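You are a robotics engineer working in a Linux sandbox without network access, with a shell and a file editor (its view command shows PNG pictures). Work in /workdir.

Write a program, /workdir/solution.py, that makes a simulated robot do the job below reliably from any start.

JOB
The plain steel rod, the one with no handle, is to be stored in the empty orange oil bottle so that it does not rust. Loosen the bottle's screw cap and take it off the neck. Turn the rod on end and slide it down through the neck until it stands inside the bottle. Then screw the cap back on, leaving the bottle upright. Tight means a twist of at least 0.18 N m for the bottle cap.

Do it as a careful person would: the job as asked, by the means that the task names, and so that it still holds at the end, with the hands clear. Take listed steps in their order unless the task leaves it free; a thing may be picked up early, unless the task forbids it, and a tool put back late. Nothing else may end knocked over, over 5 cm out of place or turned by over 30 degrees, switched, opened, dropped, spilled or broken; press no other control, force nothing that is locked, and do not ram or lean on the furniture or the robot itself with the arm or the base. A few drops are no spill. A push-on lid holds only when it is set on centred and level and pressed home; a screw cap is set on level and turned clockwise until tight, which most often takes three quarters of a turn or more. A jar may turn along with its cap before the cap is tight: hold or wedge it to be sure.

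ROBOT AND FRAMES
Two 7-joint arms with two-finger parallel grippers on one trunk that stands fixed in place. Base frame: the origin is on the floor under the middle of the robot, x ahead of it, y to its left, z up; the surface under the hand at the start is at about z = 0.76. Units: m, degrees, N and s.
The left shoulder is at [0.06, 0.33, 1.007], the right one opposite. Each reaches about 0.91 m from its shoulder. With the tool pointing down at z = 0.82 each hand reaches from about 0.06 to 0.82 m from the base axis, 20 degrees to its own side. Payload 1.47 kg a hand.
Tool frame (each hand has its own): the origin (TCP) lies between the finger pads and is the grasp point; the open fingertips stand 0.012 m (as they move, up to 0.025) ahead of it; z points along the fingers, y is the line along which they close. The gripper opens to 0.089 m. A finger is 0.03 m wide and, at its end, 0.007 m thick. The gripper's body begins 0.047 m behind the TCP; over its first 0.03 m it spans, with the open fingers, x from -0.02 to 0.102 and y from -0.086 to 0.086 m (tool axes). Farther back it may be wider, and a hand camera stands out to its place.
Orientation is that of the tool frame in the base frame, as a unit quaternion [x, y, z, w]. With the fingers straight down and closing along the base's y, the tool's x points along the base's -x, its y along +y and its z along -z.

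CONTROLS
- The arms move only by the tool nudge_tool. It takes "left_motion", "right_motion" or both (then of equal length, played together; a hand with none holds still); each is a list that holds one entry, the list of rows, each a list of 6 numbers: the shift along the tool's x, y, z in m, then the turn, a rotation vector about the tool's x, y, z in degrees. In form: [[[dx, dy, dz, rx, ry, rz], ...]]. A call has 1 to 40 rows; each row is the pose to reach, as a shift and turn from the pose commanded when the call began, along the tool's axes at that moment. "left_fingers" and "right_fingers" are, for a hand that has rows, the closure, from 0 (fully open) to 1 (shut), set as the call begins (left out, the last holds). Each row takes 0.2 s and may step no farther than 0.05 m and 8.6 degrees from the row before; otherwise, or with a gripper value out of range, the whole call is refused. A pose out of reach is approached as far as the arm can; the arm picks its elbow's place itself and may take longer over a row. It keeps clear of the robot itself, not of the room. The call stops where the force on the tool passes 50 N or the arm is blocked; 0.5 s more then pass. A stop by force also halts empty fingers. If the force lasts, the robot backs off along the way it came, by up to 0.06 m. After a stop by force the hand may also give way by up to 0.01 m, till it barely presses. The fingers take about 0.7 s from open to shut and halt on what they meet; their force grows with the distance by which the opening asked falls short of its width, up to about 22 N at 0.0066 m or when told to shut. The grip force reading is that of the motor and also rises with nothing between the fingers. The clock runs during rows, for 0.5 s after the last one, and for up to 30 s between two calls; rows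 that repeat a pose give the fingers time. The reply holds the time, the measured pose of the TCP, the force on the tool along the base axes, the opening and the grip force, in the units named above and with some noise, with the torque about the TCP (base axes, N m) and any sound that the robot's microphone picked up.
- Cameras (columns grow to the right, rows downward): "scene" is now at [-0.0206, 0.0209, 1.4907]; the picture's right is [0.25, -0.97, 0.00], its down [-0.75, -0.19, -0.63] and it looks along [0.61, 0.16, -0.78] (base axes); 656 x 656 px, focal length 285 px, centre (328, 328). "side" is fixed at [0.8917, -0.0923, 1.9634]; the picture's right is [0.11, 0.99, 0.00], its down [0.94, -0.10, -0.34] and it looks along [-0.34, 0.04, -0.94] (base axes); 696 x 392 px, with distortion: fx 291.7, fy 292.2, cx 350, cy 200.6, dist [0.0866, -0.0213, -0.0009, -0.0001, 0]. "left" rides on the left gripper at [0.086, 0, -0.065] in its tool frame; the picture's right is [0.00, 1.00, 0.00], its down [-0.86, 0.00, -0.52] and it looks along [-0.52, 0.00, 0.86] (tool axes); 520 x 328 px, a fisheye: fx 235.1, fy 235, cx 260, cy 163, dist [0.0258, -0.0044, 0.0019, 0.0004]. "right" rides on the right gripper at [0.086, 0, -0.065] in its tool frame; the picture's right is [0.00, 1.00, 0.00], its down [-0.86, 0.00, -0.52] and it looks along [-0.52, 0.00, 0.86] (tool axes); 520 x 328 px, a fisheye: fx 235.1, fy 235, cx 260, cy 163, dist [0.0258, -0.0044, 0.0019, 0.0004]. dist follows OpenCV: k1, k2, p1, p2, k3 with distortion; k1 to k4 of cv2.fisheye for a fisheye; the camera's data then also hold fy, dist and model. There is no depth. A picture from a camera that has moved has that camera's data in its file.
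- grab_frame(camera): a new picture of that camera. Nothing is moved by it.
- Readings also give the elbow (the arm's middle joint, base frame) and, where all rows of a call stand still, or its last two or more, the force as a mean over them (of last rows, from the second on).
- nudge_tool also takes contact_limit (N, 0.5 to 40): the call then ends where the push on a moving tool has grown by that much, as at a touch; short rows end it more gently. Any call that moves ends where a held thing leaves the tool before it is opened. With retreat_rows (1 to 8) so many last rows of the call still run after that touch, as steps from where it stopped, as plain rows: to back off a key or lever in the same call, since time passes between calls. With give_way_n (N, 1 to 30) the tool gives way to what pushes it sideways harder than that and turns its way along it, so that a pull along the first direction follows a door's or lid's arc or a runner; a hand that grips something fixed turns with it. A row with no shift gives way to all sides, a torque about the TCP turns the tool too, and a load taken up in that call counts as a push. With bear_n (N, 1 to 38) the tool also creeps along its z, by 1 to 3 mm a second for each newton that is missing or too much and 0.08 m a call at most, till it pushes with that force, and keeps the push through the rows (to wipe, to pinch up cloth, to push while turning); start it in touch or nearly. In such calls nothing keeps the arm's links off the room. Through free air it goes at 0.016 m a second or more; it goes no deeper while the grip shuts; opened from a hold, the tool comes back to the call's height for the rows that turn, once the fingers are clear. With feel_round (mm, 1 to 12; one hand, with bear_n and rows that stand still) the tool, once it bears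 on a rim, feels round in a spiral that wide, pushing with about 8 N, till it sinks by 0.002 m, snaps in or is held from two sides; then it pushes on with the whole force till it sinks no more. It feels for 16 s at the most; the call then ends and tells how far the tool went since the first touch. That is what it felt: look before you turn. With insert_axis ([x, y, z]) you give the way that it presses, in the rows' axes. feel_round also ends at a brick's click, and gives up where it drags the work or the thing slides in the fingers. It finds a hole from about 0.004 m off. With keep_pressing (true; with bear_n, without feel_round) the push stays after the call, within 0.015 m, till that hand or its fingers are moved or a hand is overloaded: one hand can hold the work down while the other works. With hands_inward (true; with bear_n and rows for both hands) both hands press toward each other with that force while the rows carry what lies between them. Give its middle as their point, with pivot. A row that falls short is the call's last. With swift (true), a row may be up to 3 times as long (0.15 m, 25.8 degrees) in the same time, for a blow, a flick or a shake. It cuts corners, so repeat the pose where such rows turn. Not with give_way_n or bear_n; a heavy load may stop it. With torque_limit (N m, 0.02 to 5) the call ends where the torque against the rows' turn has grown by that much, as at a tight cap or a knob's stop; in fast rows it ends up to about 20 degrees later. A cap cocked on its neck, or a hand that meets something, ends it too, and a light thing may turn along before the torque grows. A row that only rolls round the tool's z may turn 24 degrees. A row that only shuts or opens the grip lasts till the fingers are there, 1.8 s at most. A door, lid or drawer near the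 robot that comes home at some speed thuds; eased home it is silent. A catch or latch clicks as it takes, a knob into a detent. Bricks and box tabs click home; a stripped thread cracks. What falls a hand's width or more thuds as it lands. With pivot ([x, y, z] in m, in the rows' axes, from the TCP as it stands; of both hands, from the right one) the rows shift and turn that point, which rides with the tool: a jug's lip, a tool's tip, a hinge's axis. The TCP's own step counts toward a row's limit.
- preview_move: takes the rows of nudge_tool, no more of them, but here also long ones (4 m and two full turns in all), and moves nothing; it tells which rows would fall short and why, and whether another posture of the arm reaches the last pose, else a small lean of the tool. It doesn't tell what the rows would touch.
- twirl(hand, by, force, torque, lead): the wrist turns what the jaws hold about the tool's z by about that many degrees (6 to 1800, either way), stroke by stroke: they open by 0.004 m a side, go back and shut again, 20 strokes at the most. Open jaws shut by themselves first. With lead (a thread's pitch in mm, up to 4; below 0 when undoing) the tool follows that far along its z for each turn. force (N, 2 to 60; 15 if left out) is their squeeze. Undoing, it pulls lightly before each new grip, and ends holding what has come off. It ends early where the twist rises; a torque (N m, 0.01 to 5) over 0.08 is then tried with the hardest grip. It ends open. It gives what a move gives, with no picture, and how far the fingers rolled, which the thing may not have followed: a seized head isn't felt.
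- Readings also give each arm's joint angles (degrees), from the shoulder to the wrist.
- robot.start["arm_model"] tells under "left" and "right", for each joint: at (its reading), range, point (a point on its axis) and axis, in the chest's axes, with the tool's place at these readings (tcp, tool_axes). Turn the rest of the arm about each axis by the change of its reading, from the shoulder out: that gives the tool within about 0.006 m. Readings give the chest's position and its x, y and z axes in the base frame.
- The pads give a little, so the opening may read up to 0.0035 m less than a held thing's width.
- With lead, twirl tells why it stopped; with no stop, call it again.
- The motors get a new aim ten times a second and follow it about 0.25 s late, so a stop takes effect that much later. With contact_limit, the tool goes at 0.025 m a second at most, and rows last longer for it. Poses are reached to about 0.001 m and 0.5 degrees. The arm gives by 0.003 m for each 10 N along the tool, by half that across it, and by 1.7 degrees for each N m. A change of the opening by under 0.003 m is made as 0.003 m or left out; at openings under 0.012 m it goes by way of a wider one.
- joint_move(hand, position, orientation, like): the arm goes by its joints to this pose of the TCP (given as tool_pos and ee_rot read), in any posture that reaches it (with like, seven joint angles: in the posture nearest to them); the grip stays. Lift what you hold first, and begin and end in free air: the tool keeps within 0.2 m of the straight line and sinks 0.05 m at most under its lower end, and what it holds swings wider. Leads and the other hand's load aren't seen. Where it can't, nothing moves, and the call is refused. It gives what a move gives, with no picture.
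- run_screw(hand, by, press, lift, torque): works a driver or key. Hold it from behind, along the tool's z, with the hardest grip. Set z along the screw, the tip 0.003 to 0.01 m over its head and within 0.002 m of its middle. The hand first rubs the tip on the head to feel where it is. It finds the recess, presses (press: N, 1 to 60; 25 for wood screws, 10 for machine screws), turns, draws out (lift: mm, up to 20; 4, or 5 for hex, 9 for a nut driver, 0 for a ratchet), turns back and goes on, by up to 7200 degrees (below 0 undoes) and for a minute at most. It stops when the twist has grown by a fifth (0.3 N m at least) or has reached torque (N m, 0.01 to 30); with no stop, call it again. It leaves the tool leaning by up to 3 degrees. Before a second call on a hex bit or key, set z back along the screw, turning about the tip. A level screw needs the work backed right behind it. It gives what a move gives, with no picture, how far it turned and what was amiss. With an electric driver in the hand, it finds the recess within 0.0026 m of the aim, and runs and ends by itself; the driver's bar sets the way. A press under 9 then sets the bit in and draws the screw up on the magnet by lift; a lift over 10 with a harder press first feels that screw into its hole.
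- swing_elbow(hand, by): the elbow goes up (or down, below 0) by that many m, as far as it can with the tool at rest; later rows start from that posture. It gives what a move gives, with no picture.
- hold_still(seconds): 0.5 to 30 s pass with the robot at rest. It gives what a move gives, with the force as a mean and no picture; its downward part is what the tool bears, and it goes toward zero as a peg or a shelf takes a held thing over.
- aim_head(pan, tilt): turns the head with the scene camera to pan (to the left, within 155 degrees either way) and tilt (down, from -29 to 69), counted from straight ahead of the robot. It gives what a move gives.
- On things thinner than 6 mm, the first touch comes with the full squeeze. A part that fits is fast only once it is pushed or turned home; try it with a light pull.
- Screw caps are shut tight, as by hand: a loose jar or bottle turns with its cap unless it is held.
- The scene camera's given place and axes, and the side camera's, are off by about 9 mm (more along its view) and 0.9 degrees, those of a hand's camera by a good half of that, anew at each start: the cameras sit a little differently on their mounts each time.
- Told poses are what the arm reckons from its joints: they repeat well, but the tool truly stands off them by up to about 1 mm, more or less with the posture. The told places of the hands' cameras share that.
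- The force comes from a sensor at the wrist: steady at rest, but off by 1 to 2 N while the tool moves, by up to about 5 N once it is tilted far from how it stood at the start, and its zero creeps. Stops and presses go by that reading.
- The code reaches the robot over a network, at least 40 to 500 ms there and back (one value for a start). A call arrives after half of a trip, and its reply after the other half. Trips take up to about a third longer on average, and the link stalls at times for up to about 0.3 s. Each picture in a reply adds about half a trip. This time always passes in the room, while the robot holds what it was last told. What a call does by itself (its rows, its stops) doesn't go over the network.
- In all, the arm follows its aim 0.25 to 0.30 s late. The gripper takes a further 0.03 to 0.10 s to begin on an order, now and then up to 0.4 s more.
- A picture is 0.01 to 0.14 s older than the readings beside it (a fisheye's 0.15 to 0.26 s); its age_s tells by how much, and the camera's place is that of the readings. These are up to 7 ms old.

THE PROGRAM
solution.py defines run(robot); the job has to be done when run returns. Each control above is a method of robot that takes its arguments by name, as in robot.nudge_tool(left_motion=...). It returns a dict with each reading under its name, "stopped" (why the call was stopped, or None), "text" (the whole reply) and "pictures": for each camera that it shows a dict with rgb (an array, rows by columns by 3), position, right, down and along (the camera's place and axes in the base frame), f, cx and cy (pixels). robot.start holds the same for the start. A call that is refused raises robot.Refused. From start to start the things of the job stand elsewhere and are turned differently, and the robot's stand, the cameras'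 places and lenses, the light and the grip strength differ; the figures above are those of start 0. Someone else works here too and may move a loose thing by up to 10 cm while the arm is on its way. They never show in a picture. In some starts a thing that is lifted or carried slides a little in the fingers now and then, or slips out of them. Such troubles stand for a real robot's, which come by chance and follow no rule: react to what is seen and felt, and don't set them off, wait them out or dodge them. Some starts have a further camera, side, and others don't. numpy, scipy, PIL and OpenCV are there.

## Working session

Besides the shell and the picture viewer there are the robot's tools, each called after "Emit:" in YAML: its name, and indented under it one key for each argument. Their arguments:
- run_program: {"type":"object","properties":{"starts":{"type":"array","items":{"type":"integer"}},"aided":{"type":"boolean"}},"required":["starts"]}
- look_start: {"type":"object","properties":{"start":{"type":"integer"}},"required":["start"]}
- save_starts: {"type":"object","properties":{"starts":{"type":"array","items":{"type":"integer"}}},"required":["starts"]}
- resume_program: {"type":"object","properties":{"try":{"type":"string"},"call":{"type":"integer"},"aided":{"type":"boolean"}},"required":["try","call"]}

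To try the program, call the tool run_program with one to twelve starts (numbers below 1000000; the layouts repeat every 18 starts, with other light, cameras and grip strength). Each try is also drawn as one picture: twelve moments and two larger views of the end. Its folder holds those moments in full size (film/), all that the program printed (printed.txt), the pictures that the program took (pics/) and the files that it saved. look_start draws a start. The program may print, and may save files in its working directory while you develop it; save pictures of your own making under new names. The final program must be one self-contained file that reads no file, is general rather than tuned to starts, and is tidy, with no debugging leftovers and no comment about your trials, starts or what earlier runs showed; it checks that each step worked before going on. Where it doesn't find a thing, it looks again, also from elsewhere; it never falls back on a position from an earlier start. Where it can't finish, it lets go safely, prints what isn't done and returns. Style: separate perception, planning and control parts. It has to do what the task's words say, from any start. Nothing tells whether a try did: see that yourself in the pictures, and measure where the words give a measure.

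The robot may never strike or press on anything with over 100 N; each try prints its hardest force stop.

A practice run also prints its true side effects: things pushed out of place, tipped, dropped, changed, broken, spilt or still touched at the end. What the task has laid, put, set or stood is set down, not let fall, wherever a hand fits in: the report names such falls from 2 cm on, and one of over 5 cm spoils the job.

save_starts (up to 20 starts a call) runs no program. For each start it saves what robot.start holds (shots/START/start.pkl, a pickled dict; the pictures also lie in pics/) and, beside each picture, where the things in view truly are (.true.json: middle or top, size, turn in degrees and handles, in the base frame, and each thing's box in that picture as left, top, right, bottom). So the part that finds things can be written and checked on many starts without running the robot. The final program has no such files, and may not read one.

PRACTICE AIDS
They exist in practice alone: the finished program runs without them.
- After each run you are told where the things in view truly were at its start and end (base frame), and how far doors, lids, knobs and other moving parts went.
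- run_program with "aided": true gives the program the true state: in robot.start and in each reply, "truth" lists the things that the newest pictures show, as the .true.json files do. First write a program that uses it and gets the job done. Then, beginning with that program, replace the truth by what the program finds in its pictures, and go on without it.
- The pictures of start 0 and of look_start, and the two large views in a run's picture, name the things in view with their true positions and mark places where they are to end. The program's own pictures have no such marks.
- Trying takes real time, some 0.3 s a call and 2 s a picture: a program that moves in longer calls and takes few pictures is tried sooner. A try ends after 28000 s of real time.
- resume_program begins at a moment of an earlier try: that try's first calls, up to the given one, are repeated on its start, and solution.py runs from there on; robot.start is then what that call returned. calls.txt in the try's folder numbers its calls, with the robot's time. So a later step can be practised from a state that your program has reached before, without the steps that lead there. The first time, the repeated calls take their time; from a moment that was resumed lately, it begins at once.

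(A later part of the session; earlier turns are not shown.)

```bash
cd /workdir && cat src/a_head.py src/b1_view.py src/b2_outline.py
```

```text
"""Store the plain steel rod in the orange oil bottle.

The left hand works from above: it turns the bottle to where it can be held, takes the cap off and screws it
back on. The right hand works level: it holds the bottle, and it turns the rod on end and lowers it in.

A hand's pose is written (x, y, z, heading, pitch) in m and degrees, with the line of its fingers level:
pitch 90 is straight down with the camera toward the heading, pitch 0 is level with the camera on top.
"""
from contextlib import suppress
from dataclasses import dataclass, replace
from itertools import combinations

import cv2
import numpy as np
from numpy.lib.stride_tricks import sliding_window_view
from scipy import ndimage
from scipy.optimize import least_squares
from scipy.spatial.transform import Rotation

UP = np.array([0.0, 0.0, 1.0])

# The robot and the bench (m).
TABLE = 0.76
FULL_OPENING = 0.0887
FINGER_HALF_WIDTH = 0.015
FINGERTIP = 0.025           # ahead of the TCP, with the fingers nearly shut
HEAD_PIVOT = np.array([-0.1, 0.0, 1.53])
HOME_POSTURE = (75, -45, -50, 120, -35, 95, -80)    # degrees, roughly
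WORK_AREA = np.array([0.38, 0.0, TABLE])

# The things of the job (m); heights count from the table.
BODY_HALF = (0.062, 0.0375)
BODY_HEIGHT = 0.145
NECK_FOOT = 0.1896
RIM_HEIGHT = 0.2108
NECK_RADIUS = 0.0139
MOUTH_RADIUS = 0.0114
CAP_RADIUS = 0.0175
CAP_HEIGHT = 0.0196
CAP_TOP = 0.214
CAP_SEAT = 0.0038           # the middle of the cap under the rim, where its thread begins
ROD_LENGTH = 0.173
ROD_RADIUS = 0.0045

# How they are held (m).
HOLD_HEIGHT = 0.125         # of the right hand on the bottle
HOLD_SHORT = 0.037          # its TCP stays this far short of the bottle's axis
CAP_GRIP = 0.007            # the left TCP over the cap's top
CAP_AHEAD = CAP_GRIP + CAP_HEIGHT / 2
CAP_HOVER = 0.06            # from so far over its seat, the hand's camera sees past the held cap to the mouth
ROD_BITE = 0.02             # how much of the rod's end lies between the fingers
ROD_AHEAD = 0.021           # where the held rod crosses the tool's z
ROD_HANG = FINGER_HALF_WIDTH + ROD_LENGTH - ROD_BITE
BODY_WIDTHS = (0.068, 0.079)
NECK_WIDTHS = (0.023, 0.038)
CAP_WIDTHS = (0.031, 0.038)
ROD_WIDTHS = (0.004, 0.013)


class Failure(Exception):
    """A step that could not be done."""


class NoWay(Failure):
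    """A place that a hand can't get to."""


class NotFound(Failure):
    """A thing that a search of the whole bench did not find."""


def unit(heading):
    """The level unit vector with this heading."""
    a = np.radians(heading)
    return np.stack([np.cos(a), np.sin(a), np.zeros_like(a)], -1)


def heading_of(vector):
    return float(np.degrees(np.arctan2(vector[1], vector[0])))


def wrap(angle, period=360.0):
    return (angle + period / 2) % period - period / 2


def about_up(heading):
    return Rotation.from_euler("z", heading, degrees=True).as_matrix()


def turn_up_to(direction):
    """The least turn that takes the z axis to this direction."""
    return Rotation.align_vectors([direction], [UP])[0].as_matrix()


def pose(position, heading, pitch=90.0):
    return np.array([*position, heading, pitch], float)


def on_table(point):
    return np.array([point[0], point[1], TABLE])


def shifted(hand_pose, by):
    return hand_pose + np.r_[by, 0.0, 0.0]


def tool_axes(hand_pose):
    """The tool's x, y and z axes as columns, for one pose or many."""
    ahead, pitch = unit(hand_pose[..., 3]), np.radians(hand_pose[..., 4])[..., None]
    z = ahead * np.cos(pitch) - UP * np.sin(pitch)
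    x = ahead * np.sin(pitch) + UP * np.cos(pitch)
    return np.stack([x, np.cross(z, x), z], -1)


@dataclass
class Bottle:
    foot: np.ndarray    # the middle of its base
    heading: float      # of its long side

    def distance(self, points):
        """The level distance of points from its body."""
        local = np.abs((points - self.foot) @ about_up(self.heading))[..., :2] - BODY_HALF
        return np.linalg.norm(np.maximum(local, 0), axis=-1)


@dataclass
class Cap:
    middle: np.ndarray
    top: np.ndarray     # the outward normal of its closed end


@dataclass
class Rod:
    ends: np.ndarray    # of its axis, the thick one first

    @property
    def points(self):
        return np.linspace(*self.ends, 9)

    def is_near(self, other, along, across):
        """Whether the other's ends lie within these distances of this one's, whichever way round."""
        turn = about_up(heading_of(self.ends[0] - self.ends[1]))
        return any((np.abs((ends - self.ends) @ turn)[:, :2] < [along, across]).all() for ends in (other.ends, other.ends[::-1]))


# ----------------------------------------------------------------------------------------------------------------
# Perception: cameras
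# ----------------------------------------------------------------------------------------------------------------

class View:
    """One picture with its camera. mount is the camera's shift (m) and turn (rad) from its told place, in its axes."""

    def __init__(self, picture, mount=np.zeros(6)):
        self.picture, self.mount = picture, mount
        self.rgb = np.asarray(picture["rgb"], np.float32)[..., :3]
        told = np.column_stack([picture["right"], picture["down"], picture["along"]])
        self.position = np.asarray(picture["position"]) + told @ mount[:3]
        self.axes = told @ Rotation.from_rotvec(mount[3:]).as_matrix()
        self.focal = np.array([picture["f"], picture.get("fy", picture["f"])])
        self.centre = np.array([picture["cx"], picture["cy"]]) - 0.5
        self.fisheye = np.asarray(picture["dist"]) if picture.get("model") == "fisheye" else None

    def bend(self, angle):
        """The distance from the picture's centre, in focal lengths, of a ray at this angle to the camera's axis."""
        if self.fisheye is None:
            return np.tan(np.minimum(angle, 1.5))
        return angle * np.polyval(np.r_[self.fisheye[::-1], 1.0], angle ** 2)

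    def project(self, points):
        local = (points - self.position) @ self.axes
        aside = np.linalg.norm(local[..., :2], axis=-1, keepdims=True) + 1e-12
        return self.centre + self.focal * local[..., :2] / aside * self.bend(np.arctan2(aside, local[..., 2:]))

    def rays(self, pixels):
        offset = (pixels - self.centre) / self.focal
        aside = np.linalg.norm(offset, axis=-1, keepdims=True) + 1e-12
        angles = np.linspace(0, 1.5, 1500)
        angle = np.interp(aside, self.bend(angles), angles)
        return np.concatenate([offset / aside * np.sin(angle), np.cos(angle)], -1) @ self.axes.T

    def on_level(self, pixels, z):
        """Where the rays of these pixels meet the level plane at z."""
        rays = self.rays(pixels)
        return self.position + rays * (z - self.position[2]) / rays[..., 2:]

    def shows(self, pixels):
        """Which pixels lie inside the picture, and inside a fisheye's circle."""
        size = np.array(self.rgb.shape[1::-1])
        inside = ((pixels > 2) & (pixels < size - 3)).all(-1)
        if self.fisheye is not None:
            inside &= np.linalg.norm(pixels - self.centre, axis=-1) < size[0] / 2 - 6
        return inside

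    def chart(self, points):
        """The colours at a grid of points, and where they are in view."""
        pixels = self.project(points)
        return sample(self.rgb, pixels), self.shows(pixels)


def sample(image, pixels):
    """The image's values at a grid of pixels."""
    return cv2.remap(image, pixels.astype(np.float32), None, cv2.INTER_LINEAR, borderMode=cv2.BORDER_REPLICATE)


def level_grid(middle, half_sizes, step, heading=0.0):
    """A level grid of points round the middle. Its columns run along the heading."""
    along, across = (np.arange(-round(half / step), round(half / step) + 1) * step for half in half_sizes)
    return middle + along[None, :, None] * unit(heading) + across[:, None, None] * unit(heading + 90.0)


def blur(image, sigma):
    return cv2.GaussianBlur(image.astype(np.float32), (0, 0), sigma)


def peak_offset(before, peak, after):
    """Where a parabola through three evenly spaced values peaks, in steps from the middle one."""
    return np.clip(0.5 * (after - before) / np.maximum(2 * peak - before - after, 1e-9), -0.5, 0.5)


def pale(rgb):
    """Which colours are light and nearly grey, as the bench's top is."""
    most, least = rgb.max(-1), rgb.min(-1)
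    return (least > 0.6 * most) & (most > 0.45 * np.percentile(most, 85))


def texture_matches(first, second, grid, reach):
    """Pairs of pixels at which two views show the same spot of the bench's grain."""
    half, charts, usable = 14, [], []
    for view in (first, second):
        colours, shown = view.chart(grid)
        rays = grid - view.position
        steep = -rays[..., 2] > 0.55 * np.linalg.norm(rays, axis=-1)
        grey = np.log(colours.mean(-1) + 5)
        charts.append(blur(grey, 0.8) - blur(grey, 3.0))
        usable.append(shown & steep & pale(blur(colours, 2.0)))
    usable = ndimage.minimum_filter(usable[0] & usable[1], 2 * half + 1)
    spots, edge = [], half + reach
    for row in range(edge, grid.shape[0] - edge, half):
        for column in range(edge, grid.shape[1] - edge, half):
            if not usable[row, column]:
                continue
            patch = charts[0][row - half:row + half + 1, column - half:column + half + 1]
            window = charts[1][row - edge:row + edge + 1, column - edge:column + edge + 1]
            fit = cv2.matchTemplate(window, patch, cv2.TM_CCOEFF_NORMED)
            i, j = np.unravel_index(fit.argmax(), fit.shape)
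            if fit[i, j] > 0.5 and 0 < min(i, j) and max(i, j) < 2 * reach:
                down, right = i - reach + peak_offset(*fit[i - 1:i + 2, j]), j - reach + peak_offset(*fit[i, j - 1:j + 2])
                moved = down * (grid[1, 0] - grid[0, 0]) + right * (grid[0, 1] - grid[0, 0])
                spots.append([grid[row, column], grid[row, column] + moved])
    spots = np.reshape(spots, (-1, 2, 3))
    return first.project(spots[:, 0]), second.project(spots[:, 1])


def calibrate(pictures):
    """The mount of a hand's camera that makes its pictures of the bench agree, or None where they don't."""
    mount, spread = np.zeros(6), np.array([0.005] * 3 + [0.009] * 3)
    pairs = list(combinations(range(len(pictures)), 2))
    for reach in (16, 4):
        views = [View(picture, mount) for picture in pictures]
        middle = np.mean([view.on_level(view.centre, TABLE) for view in views], 0)
        grid = level_grid(middle, (0.4, 0.4), 0.0015)
        matches = [texture_matches(views[a], views[b], grid, reach) for a, b in pairs]

        def misfits(mount):
            views = [View(picture, mount) for picture in pictures]
            return np.concatenate([(views[a].on_level(first, TABLE) - views[b].on_level(second, TABLE))[:, :2]
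                                   for (a, b), (first, second) in zip(pairs, matches)])

        mount = least_squares(lambda m: np.r_[misfits(m).ravel() / 0.0005, m / spread], mount,
                              x_scale=spread, loss="soft_l1").x
    agreeing = np.linalg.norm(misfits(mount), axis=1) < 0.001
    if DEBUG: print([len(m[0]) for m in matches], agreeing.mean(), np.median(np.linalg.norm(misfits(mount), axis=1)))
    return mount if agreeing.sum() >= 30 and agreeing.mean() > 0.6 else None

# ----------------------------------------------------------------------------------------------------------------
# Perception: the bottle and its cap
# ----------------------------------------------------------------------------------------------------------------

def section(z, half_long, half_short=None, corner=None):
    """A level rectangle with round corners, or a circle, about the z axis."""
    half_short, corner = half_short or half_long, corner or half_long
    out = unit(np.arange(0.0, 360.0, 7.5) + 3.75)
    return out * corner + np.sign(out) * [half_long - corner, half_short - corner, 0.0] + UP * z


# Convex solids, as points on their hulls.
BODY = np.vstack([section(0.0, 0.059, 0.0335, 0.0205), section(0.0045, 0.062, 0.0365, 0.0235),
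                  section(0.1435, 0.062, 0.0365, 0.0235), section(0.1527, 0.0592, 0.0353, 0.0235),
                  section(NECK_FOOT, 0.0108)])
NECK = np.vstack([section(z, NECK_RADIUS) for z in (NECK_FOOT, RIM_HEIGHT)])
CAP = np.vstack([section(z, CAP_RADIUS) for z in (-CAP_HEIGHT / 2, CAP_HEIGHT / 2)])


def bottle_solids(capped):
    return [BODY, CAP + UP * (CAP_TOP - CAP_HEIGHT / 2) if capped else NECK]


def orange(view, faint=False):
    """Where the picture has the colour of the bottle and its cap; faint takes in their sheen at a grazing angle."""
    hue, saturation, value = cv2.cvtColor(blur(view.rgb, 0.6) / 255, cv2.COLOR_RGB2HSV).transpose(2, 0, 1)
    hue = wrap(hue)
    mask = (hue > 4) & (hue < 22) & (saturation > 0.42) & (value > 0.17)
    if faint:
        mask |= (hue > -12) & (hue < 20) & (saturation > 0.2) & (saturation < 0.55) & (value > 0.3)
    return mask.astype(np.float32)


def contour(view, solid):
    """Evenly spread points round the outline of a convex solid, and its outward normals in the picture."""
    local = (solid - view.position) @ turn_up_to(solid.mean(0) - view.position)
    hull = solid[cv2.convexHull((local[:, :2] / local[:, 2:]).astype(np.float32), returnPoints=False).ravel()]
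    loop = np.vstack([hull, hull[:1]])
    run = np.r_[0, np.cumsum(np.linalg.norm(np.diff(view.project(loop), axis=0), axis=1) + 1e-9)]
    at = np.linspace(0, run[-1], int(np.clip(run[-1] / 2.5, 24, 240)), endpoint=False)
    points, before, after = (np.column_stack([np.interp((at + k) % run[-1], run, column) for column in loop.T])
                             for k in (0, -1, 1))
    normals = (view.project(after) - view.project(before)) @ [[0, -1], [1, 0]]
    normals *= np.sign(((view.project(points) - view.project(hull.mean(0))) * normals).sum())
    return points, normals / (np.linalg.norm(normals, axis=1, keepdims=True) + 1e-9)


def silhouette(view, contours, grow):
    """The pixels inside these contours, grown by some pixels."""
    mask = np.zeros(view.rgb.shape[:2], np.float32)
    for points, _ in contours:
        cv2.fillPoly(mask, [view.project(points).round().astype(np.int32)], 1.0)
    return cv2.dilate(mask, np.ones((2 * grow + 1,) * 2, np.uint8))


def behind_bottle(view, bottle, capped, grow):
    """The pixels that the bottle covers."""
    turn = about_up(bottle.heading)
    return silhouette(view, [contour(view, solid @ turn.T + bottle.foot) for solid in bottle_solids(capped)], grow)


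def edges(mask, strength, pixels, normals, reach):
    """Along each normal, the nearest spot where the mask ends, moved to where the strength falls; and which have one."""
    steps = np.arange(-reach - 4, reach + 4.1, 0.5)
    lines = pixels[:, None] + steps[:, None] * normals[:, None]
    runs = sliding_window_view(sample(mask, lines) > 0.5, 16, axis=1)
    ends = runs[..., 4:8].all(-1) & ~runs[..., 8:12].any(-1)
    window = np.where(ends, np.abs(steps[7:-8]), np.inf).argmin(1)[:, None] + np.arange(2, 13)
    fall = np.take_along_axis(np.maximum(-np.diff(sample(strength, lines), axis=1), 0), window, 1) ** 2 + 1e-9
    offsets = ((steps[window] + 0.25) * fall).sum(1) / fall.sum(1)
    return pixels + offsets[:, None] * normals, ends.any(1)


def fit_outline(view, solids, place, guess, spread, reaches, hidden=0.0):
    """Fit the orange outline of solids that place(parameters) turns and shifts, leaving out hidden pixels.

    Gives the parameters, and the share of the outline that is seen where it should be.
    """
    found, guess, spread = np.array(guess, float), np.array(guess, float), np.array(spread, float)
    mask, redness = orange(view, faint=True), view.rgb[..., 0] - view.rgb[..., 1]
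    for reach in reaches:
        turn, shift = place(found)
        contours, free = [contour(view, solid @ turn.T + shift) for solid in solids], []
        for own in contours:
            covered = silhouette(view, [other for other in contours if other is not own], 1) + hidden
            pixels = view.project(own[0])
            free.append(view.shows(pixels) & (sample(covered, pixels[None])[0] < 0.5))
        points, normals = (np.vstack(part)[np.concatenate(free)] for part in zip(*contours))
        if len(points) < 12:
            return found, 0.0
        spots, seen = edges(mask, redness, view.project(points), normals, reach)
        local, spots, normals = (points[seen] - shift) @ turn, spots[seen], normals[seen]

        def misfits(parameters):
            turn, shift = place(parameters)
            return ((view.project(local @ turn.T + shift) - spots) * normals).sum(1)

        found = least_squares(lambda p: np.r_[misfits(p) / (reach / 4), (p - guess) / spread], found,
                              x_scale=spread, loss="cauchy", max_nfev=15).x
    return found, (np.abs(misfits(found)) < 1.0).sum() / len(points)


def fit_bottle(view, guess, capped, reaches=(16, 12, 6, 3, 2)):
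    """The bottle near the guess, and the share of its outline that is seen."""
    found, share = fit_outline(view, bottle_solids(capped), lambda p: (about_up(p[3]), p[:3]),
                               [*guess.foot, guess.heading], [0.05, 0.05, 0.0002, 90.0], reaches)
    return Bottle(np.array([*found[:2], guess.foot[2]]), found[3]), share


def find_bottle(view, middle, half_sizes, capped):
    """The upright bottle in the part of the bench round the middle, or None."""
    feet = level_grid(middle, half_sizes, 0.01).reshape(-1, 3)
    inner = np.vstack([section(z, 0.05, 0.027, 0.018)[::4] for z in (0.015, 0.075, 0.14)]
                      + [UP * z for z in (0.165, 0.18, 0.195, 0.205)] * 2)
    mask, fits = orange(view, faint=True), []
    for heading in range(0, 180, 30):
        pixels = view.project(feet[:, None] + inner @ about_up(heading).T)
        cover = ((sample(mask, pixels) * 2.5 - 1.5) * view.shows(pixels)).mean(1)
        score = cover / ((feet + UP * 0.1 - view.position) ** 2).sum(1).clip(0.12 ** 2)
        if score.max() > 0:
            fits.append(fit_bottle(view, Bottle(feet[score.argmax()], heading), capped))
    bottle, share = max(fits, key=lambda fit: fit[1], default=(None, 0.0))
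    if DEBUG: print('share %.2f' % share, end=' ')
    return bottle if share > 0.5 else None


def refind_bottle(view, known, capped):
    """The bottle where it was known to stand, or else within a hand's length of that; or None."""
    bottle, share = fit_bottle(view, known, capped, (6, 3, 2))
    if DEBUG: print('again %.2f' % share, end=' ')
    return bottle if share > 0.7 else find_bottle(view, known.foot, (0.14, 0.14), capped)


def align(picture, bottle):
    """The mount with which the head's camera sees the open bottle where it is known to stand, or None."""
    told = View(picture)

    def place(mount):
        view = View(picture, mount)
        turn = told.axes @ view.axes.T
        return turn @ about_up(bottle.heading), told.position + turn @ (bottle.foot - view.position)

    mount, share = fit_outline(told, bottle_solids(False), place, np.zeros(6), [0.009] * 3 + [0.016] * 3, (16, 12, 6, 3, 2))
    if DEBUG: print('align %.2f' % share, end=' ')
    return mount if share > 0.6 else None


def is_hollow(view, centre, normal, radius):
    """Whether a round end with this rim is darker inside than on its rim."""
    rings = np.stack([section(0.0, radius * share) for share in (0.45, 0.6, 0.75, 0.88, 0.94, 1.0)])
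    red = view.chart(centre + rings @ turn_up_to(normal).T)[0][..., 0]
    if DEBUG: print('hollow %.2f' % (np.median(red[:3]) / np.median(red[3:].max(0))), end=' ')
    return np.median(red[:3]) < 0.8 * np.median(red[3:].max(0))


def find_mouth(view, bottle):
    """The middle of the bottle's open mouth, from the inner edge of its rim, or None."""
    centre, out = bottle.foot + UP * RIM_HEIGHT, section(0.0, 1.0)
    for reach in (0.003, 0.0015):
        radii = MOUTH_RADIUS + np.linspace(-reach, reach, 31)
        light = np.log(view.chart(centre + out[:, None] * radii[:, None])[0].sum(-1) + 150)
        rise = np.gradient(ndimage.gaussian_filter1d(light, 1.5, axis=1), axis=1)
        rim = centre + out * radii[rise.argmax(1), None]

        def misfits(spot):
            return np.linalg.norm(rim[:, :2] - spot[:2], axis=1) - MOUTH_RADIUS - spot[2]

        spot = least_squares(lambda p: np.r_[misfits(p), p[2]] / 0.0003, [*centre[:2], 0.0], x_scale=0.001, loss="cauchy").x
        centre = np.array([*spot[:2], centre[2]])
    if DEBUG: print('rim %.2f dr %.2f' % ((np.abs(misfits(spot)) < 0.0005).mean(), spot[2] * 1000), end=' ')
    return centre if (np.abs(misfits(spot)) < 0.0005).mean() > 0.6 and is_hollow(view, centre, UP, NECK_RADIUS) else None


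def fit_loose_cap(view, spot, hidden):
    """The cap that rests on the bench near this spot, and the share of its outline that is seen."""
    found, share = fit_outline(view, [CAP], lambda p: (np.eye(3), p), spot + UP * CAP_HEIGHT / 2,
                               [0.02, 0.02, 0.0003], (8, 4, 2), hidden)
    fits = [(share + 0.05, found, UP)]
    for heading in range(0, 180, 30):
        found, share = fit_outline(view, [CAP], lambda p: (turn_up_to(unit(p[3])), p[:3]),
                                   [*(spot + UP * CAP_RADIUS), heading], [0.02, 0.02, 0.0003, 90.0], (8, 4, 2, 2), hidden)
        fits.append((share, found[:3], unit(found[3])))
    if DEBUG: print('fits', np.round([f[0] for f in fits], 2), end=' ')
    share, middle, axis = max(fits, key=lambda fit: fit[0])
    facing = axis * np.sign((view.position - middle) @ axis)
    hollow = is_hollow(view, middle + facing * CAP_HEIGHT / 2, facing, CAP_RADIUS)
    return Cap(middle, -facing if hollow else facing), share


def find_cap(view, middle, radius, bottle):
    """The loose cap on the bench within the radius of the middle, or None."""
    hidden = behind_bottle(view, bottle, False, 3)
    blobs = ndimage.binary_opening(ndimage.binary_closing(orange(view) > 0.5, iterations=2) & (hidden < 0.5))
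    _, _, stats, centres = cv2.connectedComponentsWithStats(blobs.astype(np.uint8))
    fits = []
    for area, centre in zip(stats[1:, cv2.CC_STAT_AREA], centres[1:]):
        spot = view.on_level(centre, middle[2] + 0.013) - UP * 0.013
        whole = np.pi * (view.focal[0] * 0.018 / np.linalg.norm(spot - view.position)) ** 2
        if view.rays(centre)[2] < -0.3 and np.linalg.norm(spot - middle) < radius and 0.3 < area / whole < 1.8:
            fits.append(fit_loose_cap(view, spot, hidden))
    cap, share = max(fits, key=lambda fit: fit[1], default=(None, 0.0))
    return cap if share > 0.7 else None


def fit_held_cap(view, tcp, axes):
    """The cap that sits upright between the fingers, in the tool's frame, or None."""
    def place(p):
        return axes @ turn_up_to([np.sin(p[2]), 0, -np.cos(p[2])]), tcp + axes @ [p[0], 0, p[1]]

    pads = [tcp + np.array([[x, y * side, z] for x in (-0.016, 0.016) for y in (0.0165, 0.03) for z in (-0.03, 0.026)])
            @ axes.T for side in (-1, 1)]
    hidden = silhouette(view, [contour(view, pad) for pad in pads], 2)
    fits = [fit_outline(view, [CAP], place, [0.0, ahead, 0.0], [0.005, 0.003, 0.1], (16, 8, 4, 2), hidden)
            for ahead in (CAP_AHEAD, CAP_AHEAD - 0.008, CAP_AHEAD - 0.016, CAP_AHEAD + 0.006)]
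    (x, z, tilt), share = next((fit for fit in fits if fit[1] > 0.7), max(fits, key=lambda fit: fit[1]))
    if DEBUG: print('held %.2f' % share, end=' ')
    return Cap(np.array([x, 0, z]), np.array([np.sin(tilt), 0, -np.cos(tilt)])) if share > 0.4 else None


def cap_height(view, bottle):
    """How high the top of the cap on the neck stands over the table, from a view level with it, or None."""
    body = silhouette(view, [contour(view, BODY @ about_up(bottle.heading).T + bottle.foot)], 3)
    middle, share = fit_outline(view, [CAP], lambda p: (np.eye(3), p), bottle.foot + UP * (CAP_TOP - CAP_HEIGHT / 2),
                                [0.002, 0.002, 0.01], (12, 6, 3, 2), body)
    if DEBUG: print('on neck %.2f' % share, end=' ')
    return middle[2] + CAP_HEIGHT / 2 - TABLE if share > 0.4 else None
```

```bash
cd /workdir && cat src/b4_rod.py src/b5_bench.py src/c_plan.py
```

```text
# ----------------------------------------------------------------------------------------------------------------
# Perception: the rod
# ----------------------------------------------------------------------------------------------------------------

def rod_layers(view):
    """A picture's log brightness, and where it is pale like the bench, grey like steel, and not the bench."""
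    rows, columns = np.indices(view.rgb.shape[:2])
    shown = view.shows(np.stack([columns, rows], -1))
    smooth = blur(view.rgb, 0.7)
    bench, grey = pale(smooth), smooth.min(-1) > 0.55 * smooth.max(-1)
    layers = [np.log(view.rgb.mean(-1) + 10), bench & shown, grey & shown, ~bench & shown]
    return np.stack(layers, -1).astype(np.float32)


def box(image, along, across, step):
    """The mean over a box of this size (m), in a chart with this step."""
    size = tuple(int(length / step) // 2 * 2 + 1 for length in (along, across))
    return cv2.blur(image, size, borderType=cv2.BORDER_CONSTANT)


def rod_score(chart, step, contrast):
    """For each spot of a chart of rod_layers, how much it looks like the middle of a rod that lies along the rows.

    A rod has sharp straight streaks on both sides of its axis, and beyond them smooth ground that is alike on both
    sides. Up to half of it may reach out over the bench's edge.
    """
    def sides(image, inner, outer):
        image, shift = box(image, 0, outer - inner, step), round((inner + outer) / 2 / step)
        return np.array([np.roll(image, shift, 0), np.roll(image, -shift, 0)])

    light, bench, grey, _ = np.moveaxis(box(chart, 0.03, 0, step), -1, 0)
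    slope = np.gradient(light, step, axis=0)
    sharp = np.abs(slope - box(slope, 0, 0.008, step))
    streaked = sides(sharp, 0.002, 0.006).min(0) - sides(sharp, 0.007, 0.012).mean(0)
    alike = np.clip((0.45 - np.ptp(sides(light, 0.008, 0.01), axis=0)) / 0.2, 0, 1)
    steel = np.tanh(np.maximum(streaked, 0) / contrast) * grey * alike
    lying = steel * sides(bench, 0.008, 0.01).prod(0)
    score, margin = np.minimum(box(steel, ROD_LENGTH, 0, step), 2 * box(lying, ROD_LENGTH, 0, step)), round(0.014 / step)
    score[:margin] = score[-margin:] = 0
    return score


def best_rod(view, layers, middle, radius, headings, step, contrast):
    """The score, middle and heading of what looks most like a lying rod within the radius of the middle."""
    found = []
    for heading in headings:
        grid = level_grid(middle, (radius + ROD_LENGTH / 2, radius + 0.014), step, heading)
        score = rod_score(sample(layers, view.project(grid)), step, contrast)
        spot = np.unravel_index(score.argmax(), score.shape)
        found.append((score[spot], grid[spot], heading))
    return max(found, key=lambda candidate: candidate[0])


def rod_end(view, layers, near, outward):
    """How well each spot round this one, going outward, fits as a rod's end; and the rod's width there."""
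    step, window, inner = 0.0005, 20, slice(10, 45)
    strip = sample(layers, view.project(level_grid(near, (0.035, 0.0085), step, outward)))
    light, centre = strip[..., 0], len(strip) // 2
    detail = light - ndimage.gaussian_filter1d(light, 6, axis=0, mode="nearest")
    own = detail[:, inner].mean(1)
    likeness = np.where(strip[[0, -1], :, 3].max(0) > 0.5, (light[centre] - light[[0, -1]].max(0)) / 0.4,
                        own @ detail / (own @ own + 1e-6))
    fit = np.correlate(likeness.clip(-0.2, 1.2), np.repeat([1.0, -1.0], window), "same") / window
    ray = near - view.position
    parallax = 0.5 * ROD_RADIUS * (ray @ unit(outward)) / -ray[2]
    slope = np.gradient(ndimage.gaussian_filter1d(light[:, inner].mean(1), 1.0))
    flanks = np.maximum([-slope[centre - 5:centre - 16:-1], slope[centre + 5:centre + 16]], 0) ** 3 + 1e-12
    width = step * (flanks @ np.arange(5, 16) / flanks.sum(1)).sum()
    return np.interp(np.arange(-30, 31) + parallax / step, np.arange(len(fit)) - len(fit) // 2, fit), width


def find_rod(view, middle, radius):
    """The rod that lies on the bench within the radius of the middle, thick end first, or None."""
    layers, middle = rod_layers(view), middle + UP * ROD_RADIUS
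    score, middle, heading = best_rod(view, layers, middle, radius, np.arange(0.0, 180.0, 1.5), 0.00125, 12.0)
    if DEBUG: print('score %.2f' % score, end=' ')
    if score < 0.5:
        return None
    _, middle, heading = best_rod(view, layers, middle, 0.006, heading + np.arange(-3, 3.1, 0.25), 0.0005, 60.0)
    half = unit(heading) * ROD_LENGTH / 2
    for _ in range(2):
        ahead, width_ahead = rod_end(view, layers, middle + half, heading)
        behind, width_behind = rod_end(view, layers, middle - half, heading + 180)
        middle = middle + unit(heading) * 0.0005 * ((ahead + behind[::-1]).argmax() - 30)
    if DEBUG: print('ends %.2f widths %.1f %.1f' % ((ahead + behind[::-1]).max(), 1000 * width_ahead, 1000 * width_behind), end=' ')
    return Rod(middle + np.outer([1, -1] if width_ahead > width_behind else [-1, 1], half))


def find_hanging_rod(view, before, grip, ahead, length):
    """The rod that hangs from the grip and may lean along ahead, from what has changed since the picture before.

    Gives a point on its axis at the grip's height and its downward direction, or None.
    """
    change = np.log((view.rgb + 30) / (before.rgb + 30))
    change = np.tanh(np.abs(change - ndimage.median_filter(change, (1, 25, 1))).mean(-1) / 0.3)
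    offsets, leans = np.arange(-0.024, 0.0241, 0.0005), np.radians(np.arange(-16, 16.1, 0.25))
    downs = np.sin(leans)[:, None] * ahead - np.cos(leans)[:, None] * UP
    depths = np.linspace(0.03, length - 0.008, 30)
    cover = np.array([sample(change, view.project(grip + offsets[:, None, None] * ahead + depths[:, None] * down)).mean(1)
                      for down in downs])
    cover = ndimage.gaussian_filter1d(cover, 4, axis=1)
    score = cover[:, 24:-24] - 0.5 * (cover[:, :-48] + cover[:, 48:])
    lean, offset = np.unravel_index(score.argmax(), score.shape)
    if DEBUG: print('hang %.2f' % score.max(), end=' ')
    return (grip + offsets[24 + offset] * ahead, downs[lean]) if score.max() > 0.2 else None


# ----------------------------------------------------------------------------------------------------------------
# Perception: the bench
# ----------------------------------------------------------------------------------------------------------------

class Bench:
    """Where the bench's top is bare, from several views. The bottle's own place counts as bare."""

    def __init__(self, views, bottle):
        self.step = 0.005
        self.grid = level_grid(WORK_AREA, (0.35, 0.7), self.step)
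        bare, seen = np.zeros((2, *self.grid.shape[:2]))
        for view in views:
            colours, shown = view.chart(self.grid)
            colours, rays = blur(colours, 0.7), self.grid - view.position
            shown &= -rays[..., 2] > 0.45 * np.linalg.norm(rays, axis=-1)
            shown &= sample(behind_bottle(view, bottle, True, 6), view.project(self.grid)) < 0.5
            tint = colours / (colours.sum(-1, keepdims=True) + 1)
            light = shown & pale(colours)
            bare += light & (np.abs(tint - np.median(tint[light], 0)).sum(-1) < 0.08)
            seen += shown
        bare = (bare > 0) & (bare >= 0.4 * seen) | (bottle.distance(self.grid) < 0.025)
        parts, _ = ndimage.label(bare)
        bare = parts == np.bincount(parts[bare]).argmax()
        self.rooms = ndimage.distance_transform_edt(np.pad(bare, 1))[1:-1, 1:-1] * self.step

    def room(self, points):
        """How far these points are from the bench's edge and from the other things on it."""
        cells = (np.atleast_2d(points) - self.grid[0, 0])[..., 1::-1] / self.step
        return ndimage.map_coordinates(self.rooms, np.moveaxis(cells, -1, 0), order=1)

# ----------------------------------------------------------------------------------------------------------------
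# Planning: free ways for an arm
# ----------------------------------------------------------------------------------------------------------------

class Arm:
    """One arm's kinematics, for many postures at once. Like the robot, it follows a path with least joint motion."""

    def __init__(self, start, hand):
        model = start["arm_model"][hand]
        origin, chest = np.array(start["chest position"]), np.array(start["chest axes"]).T
        self.rest, self.range = np.radians(model["at"]), np.radians(model["range"])
        self.points = np.array(model["point"]) @ chest.T + origin
        self.axes = np.array(model["axis"]) @ chest.T
        self.axes /= np.linalg.norm(self.axes, axis=1, keepdims=True)
        self.tcp = chest @ model["tcp"] + origin
        self.tool = chest @ np.array(model["tool_axes"]).T
        self.shoulder = self.points[1]

    def forward(self, joints):
        """The TCP, the tool's axes, and each joint's point and axis."""
        turn, shift = np.tile(np.eye(3), (len(joints), 1, 1)), np.zeros((len(joints), 3))
        points, axes = [], []
        for point, axis, angle in zip(self.points, self.axes, (joints - self.rest).T):
            points.append(turn @ point + shift)
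            axes.append(turn @ axis)
            turn = turn @ Rotation.from_rotvec(angle[:, None] * axis).as_matrix()
            shift = points[-1] - turn @ point
        return turn @ self.tcp + shift, turn @ self.tool, np.stack(points, 1), np.stack(axes, 1)

    def follow(self, joints, poses):
        """Step to nearby poses. Gives the joints, and a margin that is below 0 where the arm can't follow."""
        wanted = tool_axes(poses)
        for _ in range(3):
            tcp, tool, points, axes = self.forward(joints)
            turn = 0.5 * np.cross(tool, wanted, axis=1).sum(2)
            error = np.concatenate([poses[:, :3] - tcp, 0.3 * turn], 1)
            jacobian = np.concatenate([np.cross(axes, tcp[:, None] - points), 0.3 * axes], 2)
            gram = jacobian.transpose(0, 2, 1) @ jacobian
            step = (jacobian @ np.linalg.solve(gram + 1e-6 * np.eye(6), error[..., None]))[..., 0]
            joints = joints + np.clip(step, -0.25, 0.25)
        to_stop = np.minimum(joints - self.range[:, 0], self.range[:, 1] - joints).min(1)
        agility = np.sqrt(np.abs(np.linalg.eigvalsh(gram)[:, 0]))
        margin = np.minimum((np.degrees(to_stop) - 3) / 15, (agility - 0.015) / 0.04)
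        return joints, np.where(np.linalg.norm(error, axis=1) < 0.002, margin, -2.0)

    def solve(self, joints, goal):
        """The joints for a pose, found from a rough posture."""
        joints = np.array([joints], float)
        for _ in range(12):
            joints, _ = self.follow(joints, goal[None])
        return joints[0]

    def spheres(self, joints, opening, load):
        """Centres and radii of spheres that cover the upper arm (4), the rest up to the wrist (6), the hand and its load."""
        tcp, tool, points, axes = self.forward(joints)
        shoulder, upper, elbow, wrist = points[:, 1], points[:, 2], points[:, 3], points[:, 5]
        fore = axes[:, 4] * ((elbow - wrist) * axes[:, 4]).sum(1, keepdims=True)
        links = [shoulder + (upper - shoulder) * k for k in (0.3, 0.65, 1.0)] + [elbow]
        links += [wrist + fore * k for k in (0.85, 0.6, 0.4, 0.2, 0.0)]
        side = opening / 2
        hand = np.array([[0, 0, -0.247, 0.052], [0, 0, -0.19, 0.045], [0, 0, -0.135, 0.052], [0, 0, -0.085, 0.056],
                         [0.082, 0, -0.068, 0.03], [0.05, 0, -0.1, 0.025],
                         [0, side + 0.02, -0.04, 0.024], [0, -side - 0.02, -0.04, 0.024],
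                         [0, side + 0.004, 0.005, 0.018], [0, -side - 0.004, 0.005, 0.018], *load])
        centres = np.concatenate([np.stack(links, 1), tcp[:, None] + hand[:, :3] @ tool.transpose(0, 2, 1)], 1)
        return centres, np.r_[0.08, 0.08, 0.08, 0.095, 0.07, 0.065, 0.06, 0.06, 0.062, hand[:, 3]]


def capsule(a, b, radius):
    return np.r_[a, b, radius]


def gaps(centres, radii, capsules):
    """The gap between each sphere and the nearest capsule."""
    capsules = np.asarray(capsules)
    foot, along = capsules[:, :3], capsules[:, 3:6] - capsules[:, :3]
    offset = centres[..., None, :] - foot
    share = np.clip((offset * along).sum(-1) / ((along ** 2).sum(-1) + 1e-12), 0, 1)
    return (np.linalg.norm(offset - share[..., None] * along, axis=-1) - capsules[:, 6]).min(-1) - radii


def trunk_capsules(arms):
    """The arms' feet, the neck and the head."""
    feet = [capsule(arm.shoulder - UP * 0.27, arm.shoulder, 0.065) for arm in arms]
    return feet + [capsule(on_table(HEAD_PIVOT), HEAD_PIVOT, 0.035), capsule(HEAD_PIVOT, HEAD_PIVOT, 0.115)]


def bottle_capsules(bottle):
    sides = [bottle.foot + unit(bottle.heading) * k for k in (-0.028, 0.028)]
    return ([capsule(side, side + UP * (BODY_HEIGHT - 0.005), 0.043) for side in sides]
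            + [capsule(bottle.foot, bottle.foot + UP * (CAP_TOP - 0.012), 0.022)])


def densify(waypoints, count):
    """count poses along the waypoints, leaving out the first, evenly spread by shift and turn."""
    waypoints = np.asarray(waypoints)
    run = np.r_[0, np.cumsum(leg_lengths(waypoints) + 1e-9)]
    at = np.linspace(0, run[-1], count + 1)[1:]
    return np.column_stack([np.interp(at, run, column) for column in waypoints.T])


def leg_lengths(waypoints):
    """The length of each leg in m, with a degree counted as 5 mm."""
    legs = np.diff(waypoints, axis=0)
    return np.maximum(np.linalg.norm(legs[:, :3], axis=1), 0.005 * np.linalg.norm(legs[:, 3:], axis=1))


@dataclass
class Scene:
    """What one arm's planning knows."""
    arm: Arm
    joints: np.ndarray
    at: np.ndarray          # the hand's pose
    opening: float
    load: list              # spheres (x, y, z, radius) in the tool frame that cover what it holds
    trunk: list             # capsules
    other_arm: list         # capsules
    bottle: Bottle          # None until it is found
    bench: Bench            # None until it is mapped


@dataclass
class Route:
    waypoints: np.ndarray
    path: int               # which of the paths it leads to
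    margin: float           # 1 is roomy, below 0 is not possible
    score: float
    joints: np.ndarray      # at that path's end


def clearance(scene, joints, at_work):
    """The margin of the arm to the robot, the table and the bottle. at_work names what the hand may be close to."""
    centres, radii = scene.arm.spheres(joints, scene.opening, scene.load)
    above = centres[..., 2] - radii - TABLE
    to_robot = gaps(centres[:, 2:], radii[2:], scene.trunk + scene.other_arm).min(1)
    to_self = np.linalg.norm(centres[:, 8:, None] - centres[:, None, :3], axis=-1) - radii[8:, None] - radii[:3]
    margins = [(to_robot - 0.005) / 0.04, to_self.min((1, 2)) / 0.03, (above[:, :10].min(1) - 0.04) / 0.03]
    if at_work != "table":
        margins.append((above[:, 10:].min(1) - (0.02 if scene.bottle else 0.02 + CAP_TOP)) / 0.03)
    if scene.bottle:
        to_bottle = gaps(centres, radii, bottle_capsules(scene.bottle))
        margins.append((to_bottle[:, :11].min(1) - 0.015) / 0.04)
        if at_work != "bottle":
            margins.append((to_bottle[:, 11:].min(1) - 0.003) / 0.025)
    return np.min(margins, 0)


def rehearse(scene, joints, paths, at_work=None, leaving=False):
    """Follow many paths at once. Gives the joints at their ends and each path's least margin.

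    An arm that is leaving a tight spot is allowed its first steps to get out of it.
    """
    count = int(np.ceil(max(leg_lengths(np.asarray(path)).sum() for path in paths) / 0.04)) + 1
    poses = np.stack([densify(path, count) for path in paths], 1)
    joints, agility = scene.arm.follow(np.broadcast_to(joints, (len(paths), 7)), np.array([path[0] for path in paths]))
    allowances = leaving * np.maximum(0.0, 0.3 - np.array([agility, clearance(scene, joints, at_work)]))
    least = np.full(len(paths), 1.5)
    for step, goal in enumerate(poses):
        alive = least > -0.5
        if not alive.any():
            break
        joints[alive], agility = scene.arm.follow(joints[alive], goal[alive])
        margins = [agility, clearance(scene, joints[alive], at_work)] + allowances[:, alive] * max(0.0, 1 - step / 5)
        least[alive] = np.minimum(least[alive], margins.min(0))
    return joints, least


def detours(start, goal, count, rng):
    """Ways from start to goal: straight; up, across and down; and some that rise and swing aside on the way."""
    top = max(start[2], goal[2])
    ways = [np.array([start, goal]), np.array([start, *(shifted(end, UP * (top - end[2])) for end in (start, goal)), goal])]
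    for _ in range(count - 2):
        shares = np.sort(rng.uniform(-0.3, 1.3, (2, 5)).clip(0, 1), axis=0)
        vias = start + (goal - start) * shares
        vias[:, :3] += rng.normal(0, 1, (2, 3)) * [0.07, 0.07, 0.05] * rng.uniform() + UP * rng.uniform(0, 0.12)
        ways.append(np.vstack([start, vias, goal]))
    return ways


def burden(scene, way):
    """What a way costs: its length, and more where it carries a thing near the bench's edge or over other things."""
    length = leg_lengths(way).sum()
    if not scene.load:
        return 0.15 * length
    poses = densify(way, 12)
    carried = poses[:, :3] + tool_axes(poses) @ np.mean(scene.load, 0)[:3]
    return length * (0.3 + (1 - scene.bench.room(carried) / 0.12).clip(0).mean())


def plan_route(scene, paths, at_work=None):
    """The best way through free air to the start of one of the paths, from which the arm can go on along it, or None."""
    rng = np.random.default_rng(0)
    best, ample = None, 0.6 if scene.load else 1.0
    for count, enough in ((2, 0.9 * ample), (24, 0.45 * ample), (120, 0.0)):
        ways, index = [], []
        for number, (goal, *_) in enumerate(paths):
            nearest = scene.at[3] + wrap(goal[3] - scene.at[3])
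            for heading in (nearest - 360, nearest, nearest + 360):
                if abs(heading - scene.at[3]) < 390:
                    ways += detours(scene.at, pose(goal[:3], heading, goal[4]), count, rng)
                    index += [number] * count
        index = np.array(index)
        joints, margin = rehearse(scene, scene.joints, ways, leaving=True)
        free = np.flatnonzero(margin > 0)
        if len(free):
            joints[free], onward = rehearse(scene, joints[free], [[paths[i][0], *paths[i]] for i in index[free]], at_work)
            margin[free] = np.minimum(margin[free], onward)
        score = np.minimum(margin, ample) - [burden(scene, way) for way in ways]
        k = np.where(margin > 0, score, -np.inf).argmax()
        if margin[k] > 0 and (best is None or score[k] > best.score):
            best = Route(ways[k], int(index[k]), margin[k], score[k], joints[k])
        if best and best.margin > enough:
            break
    return best
```

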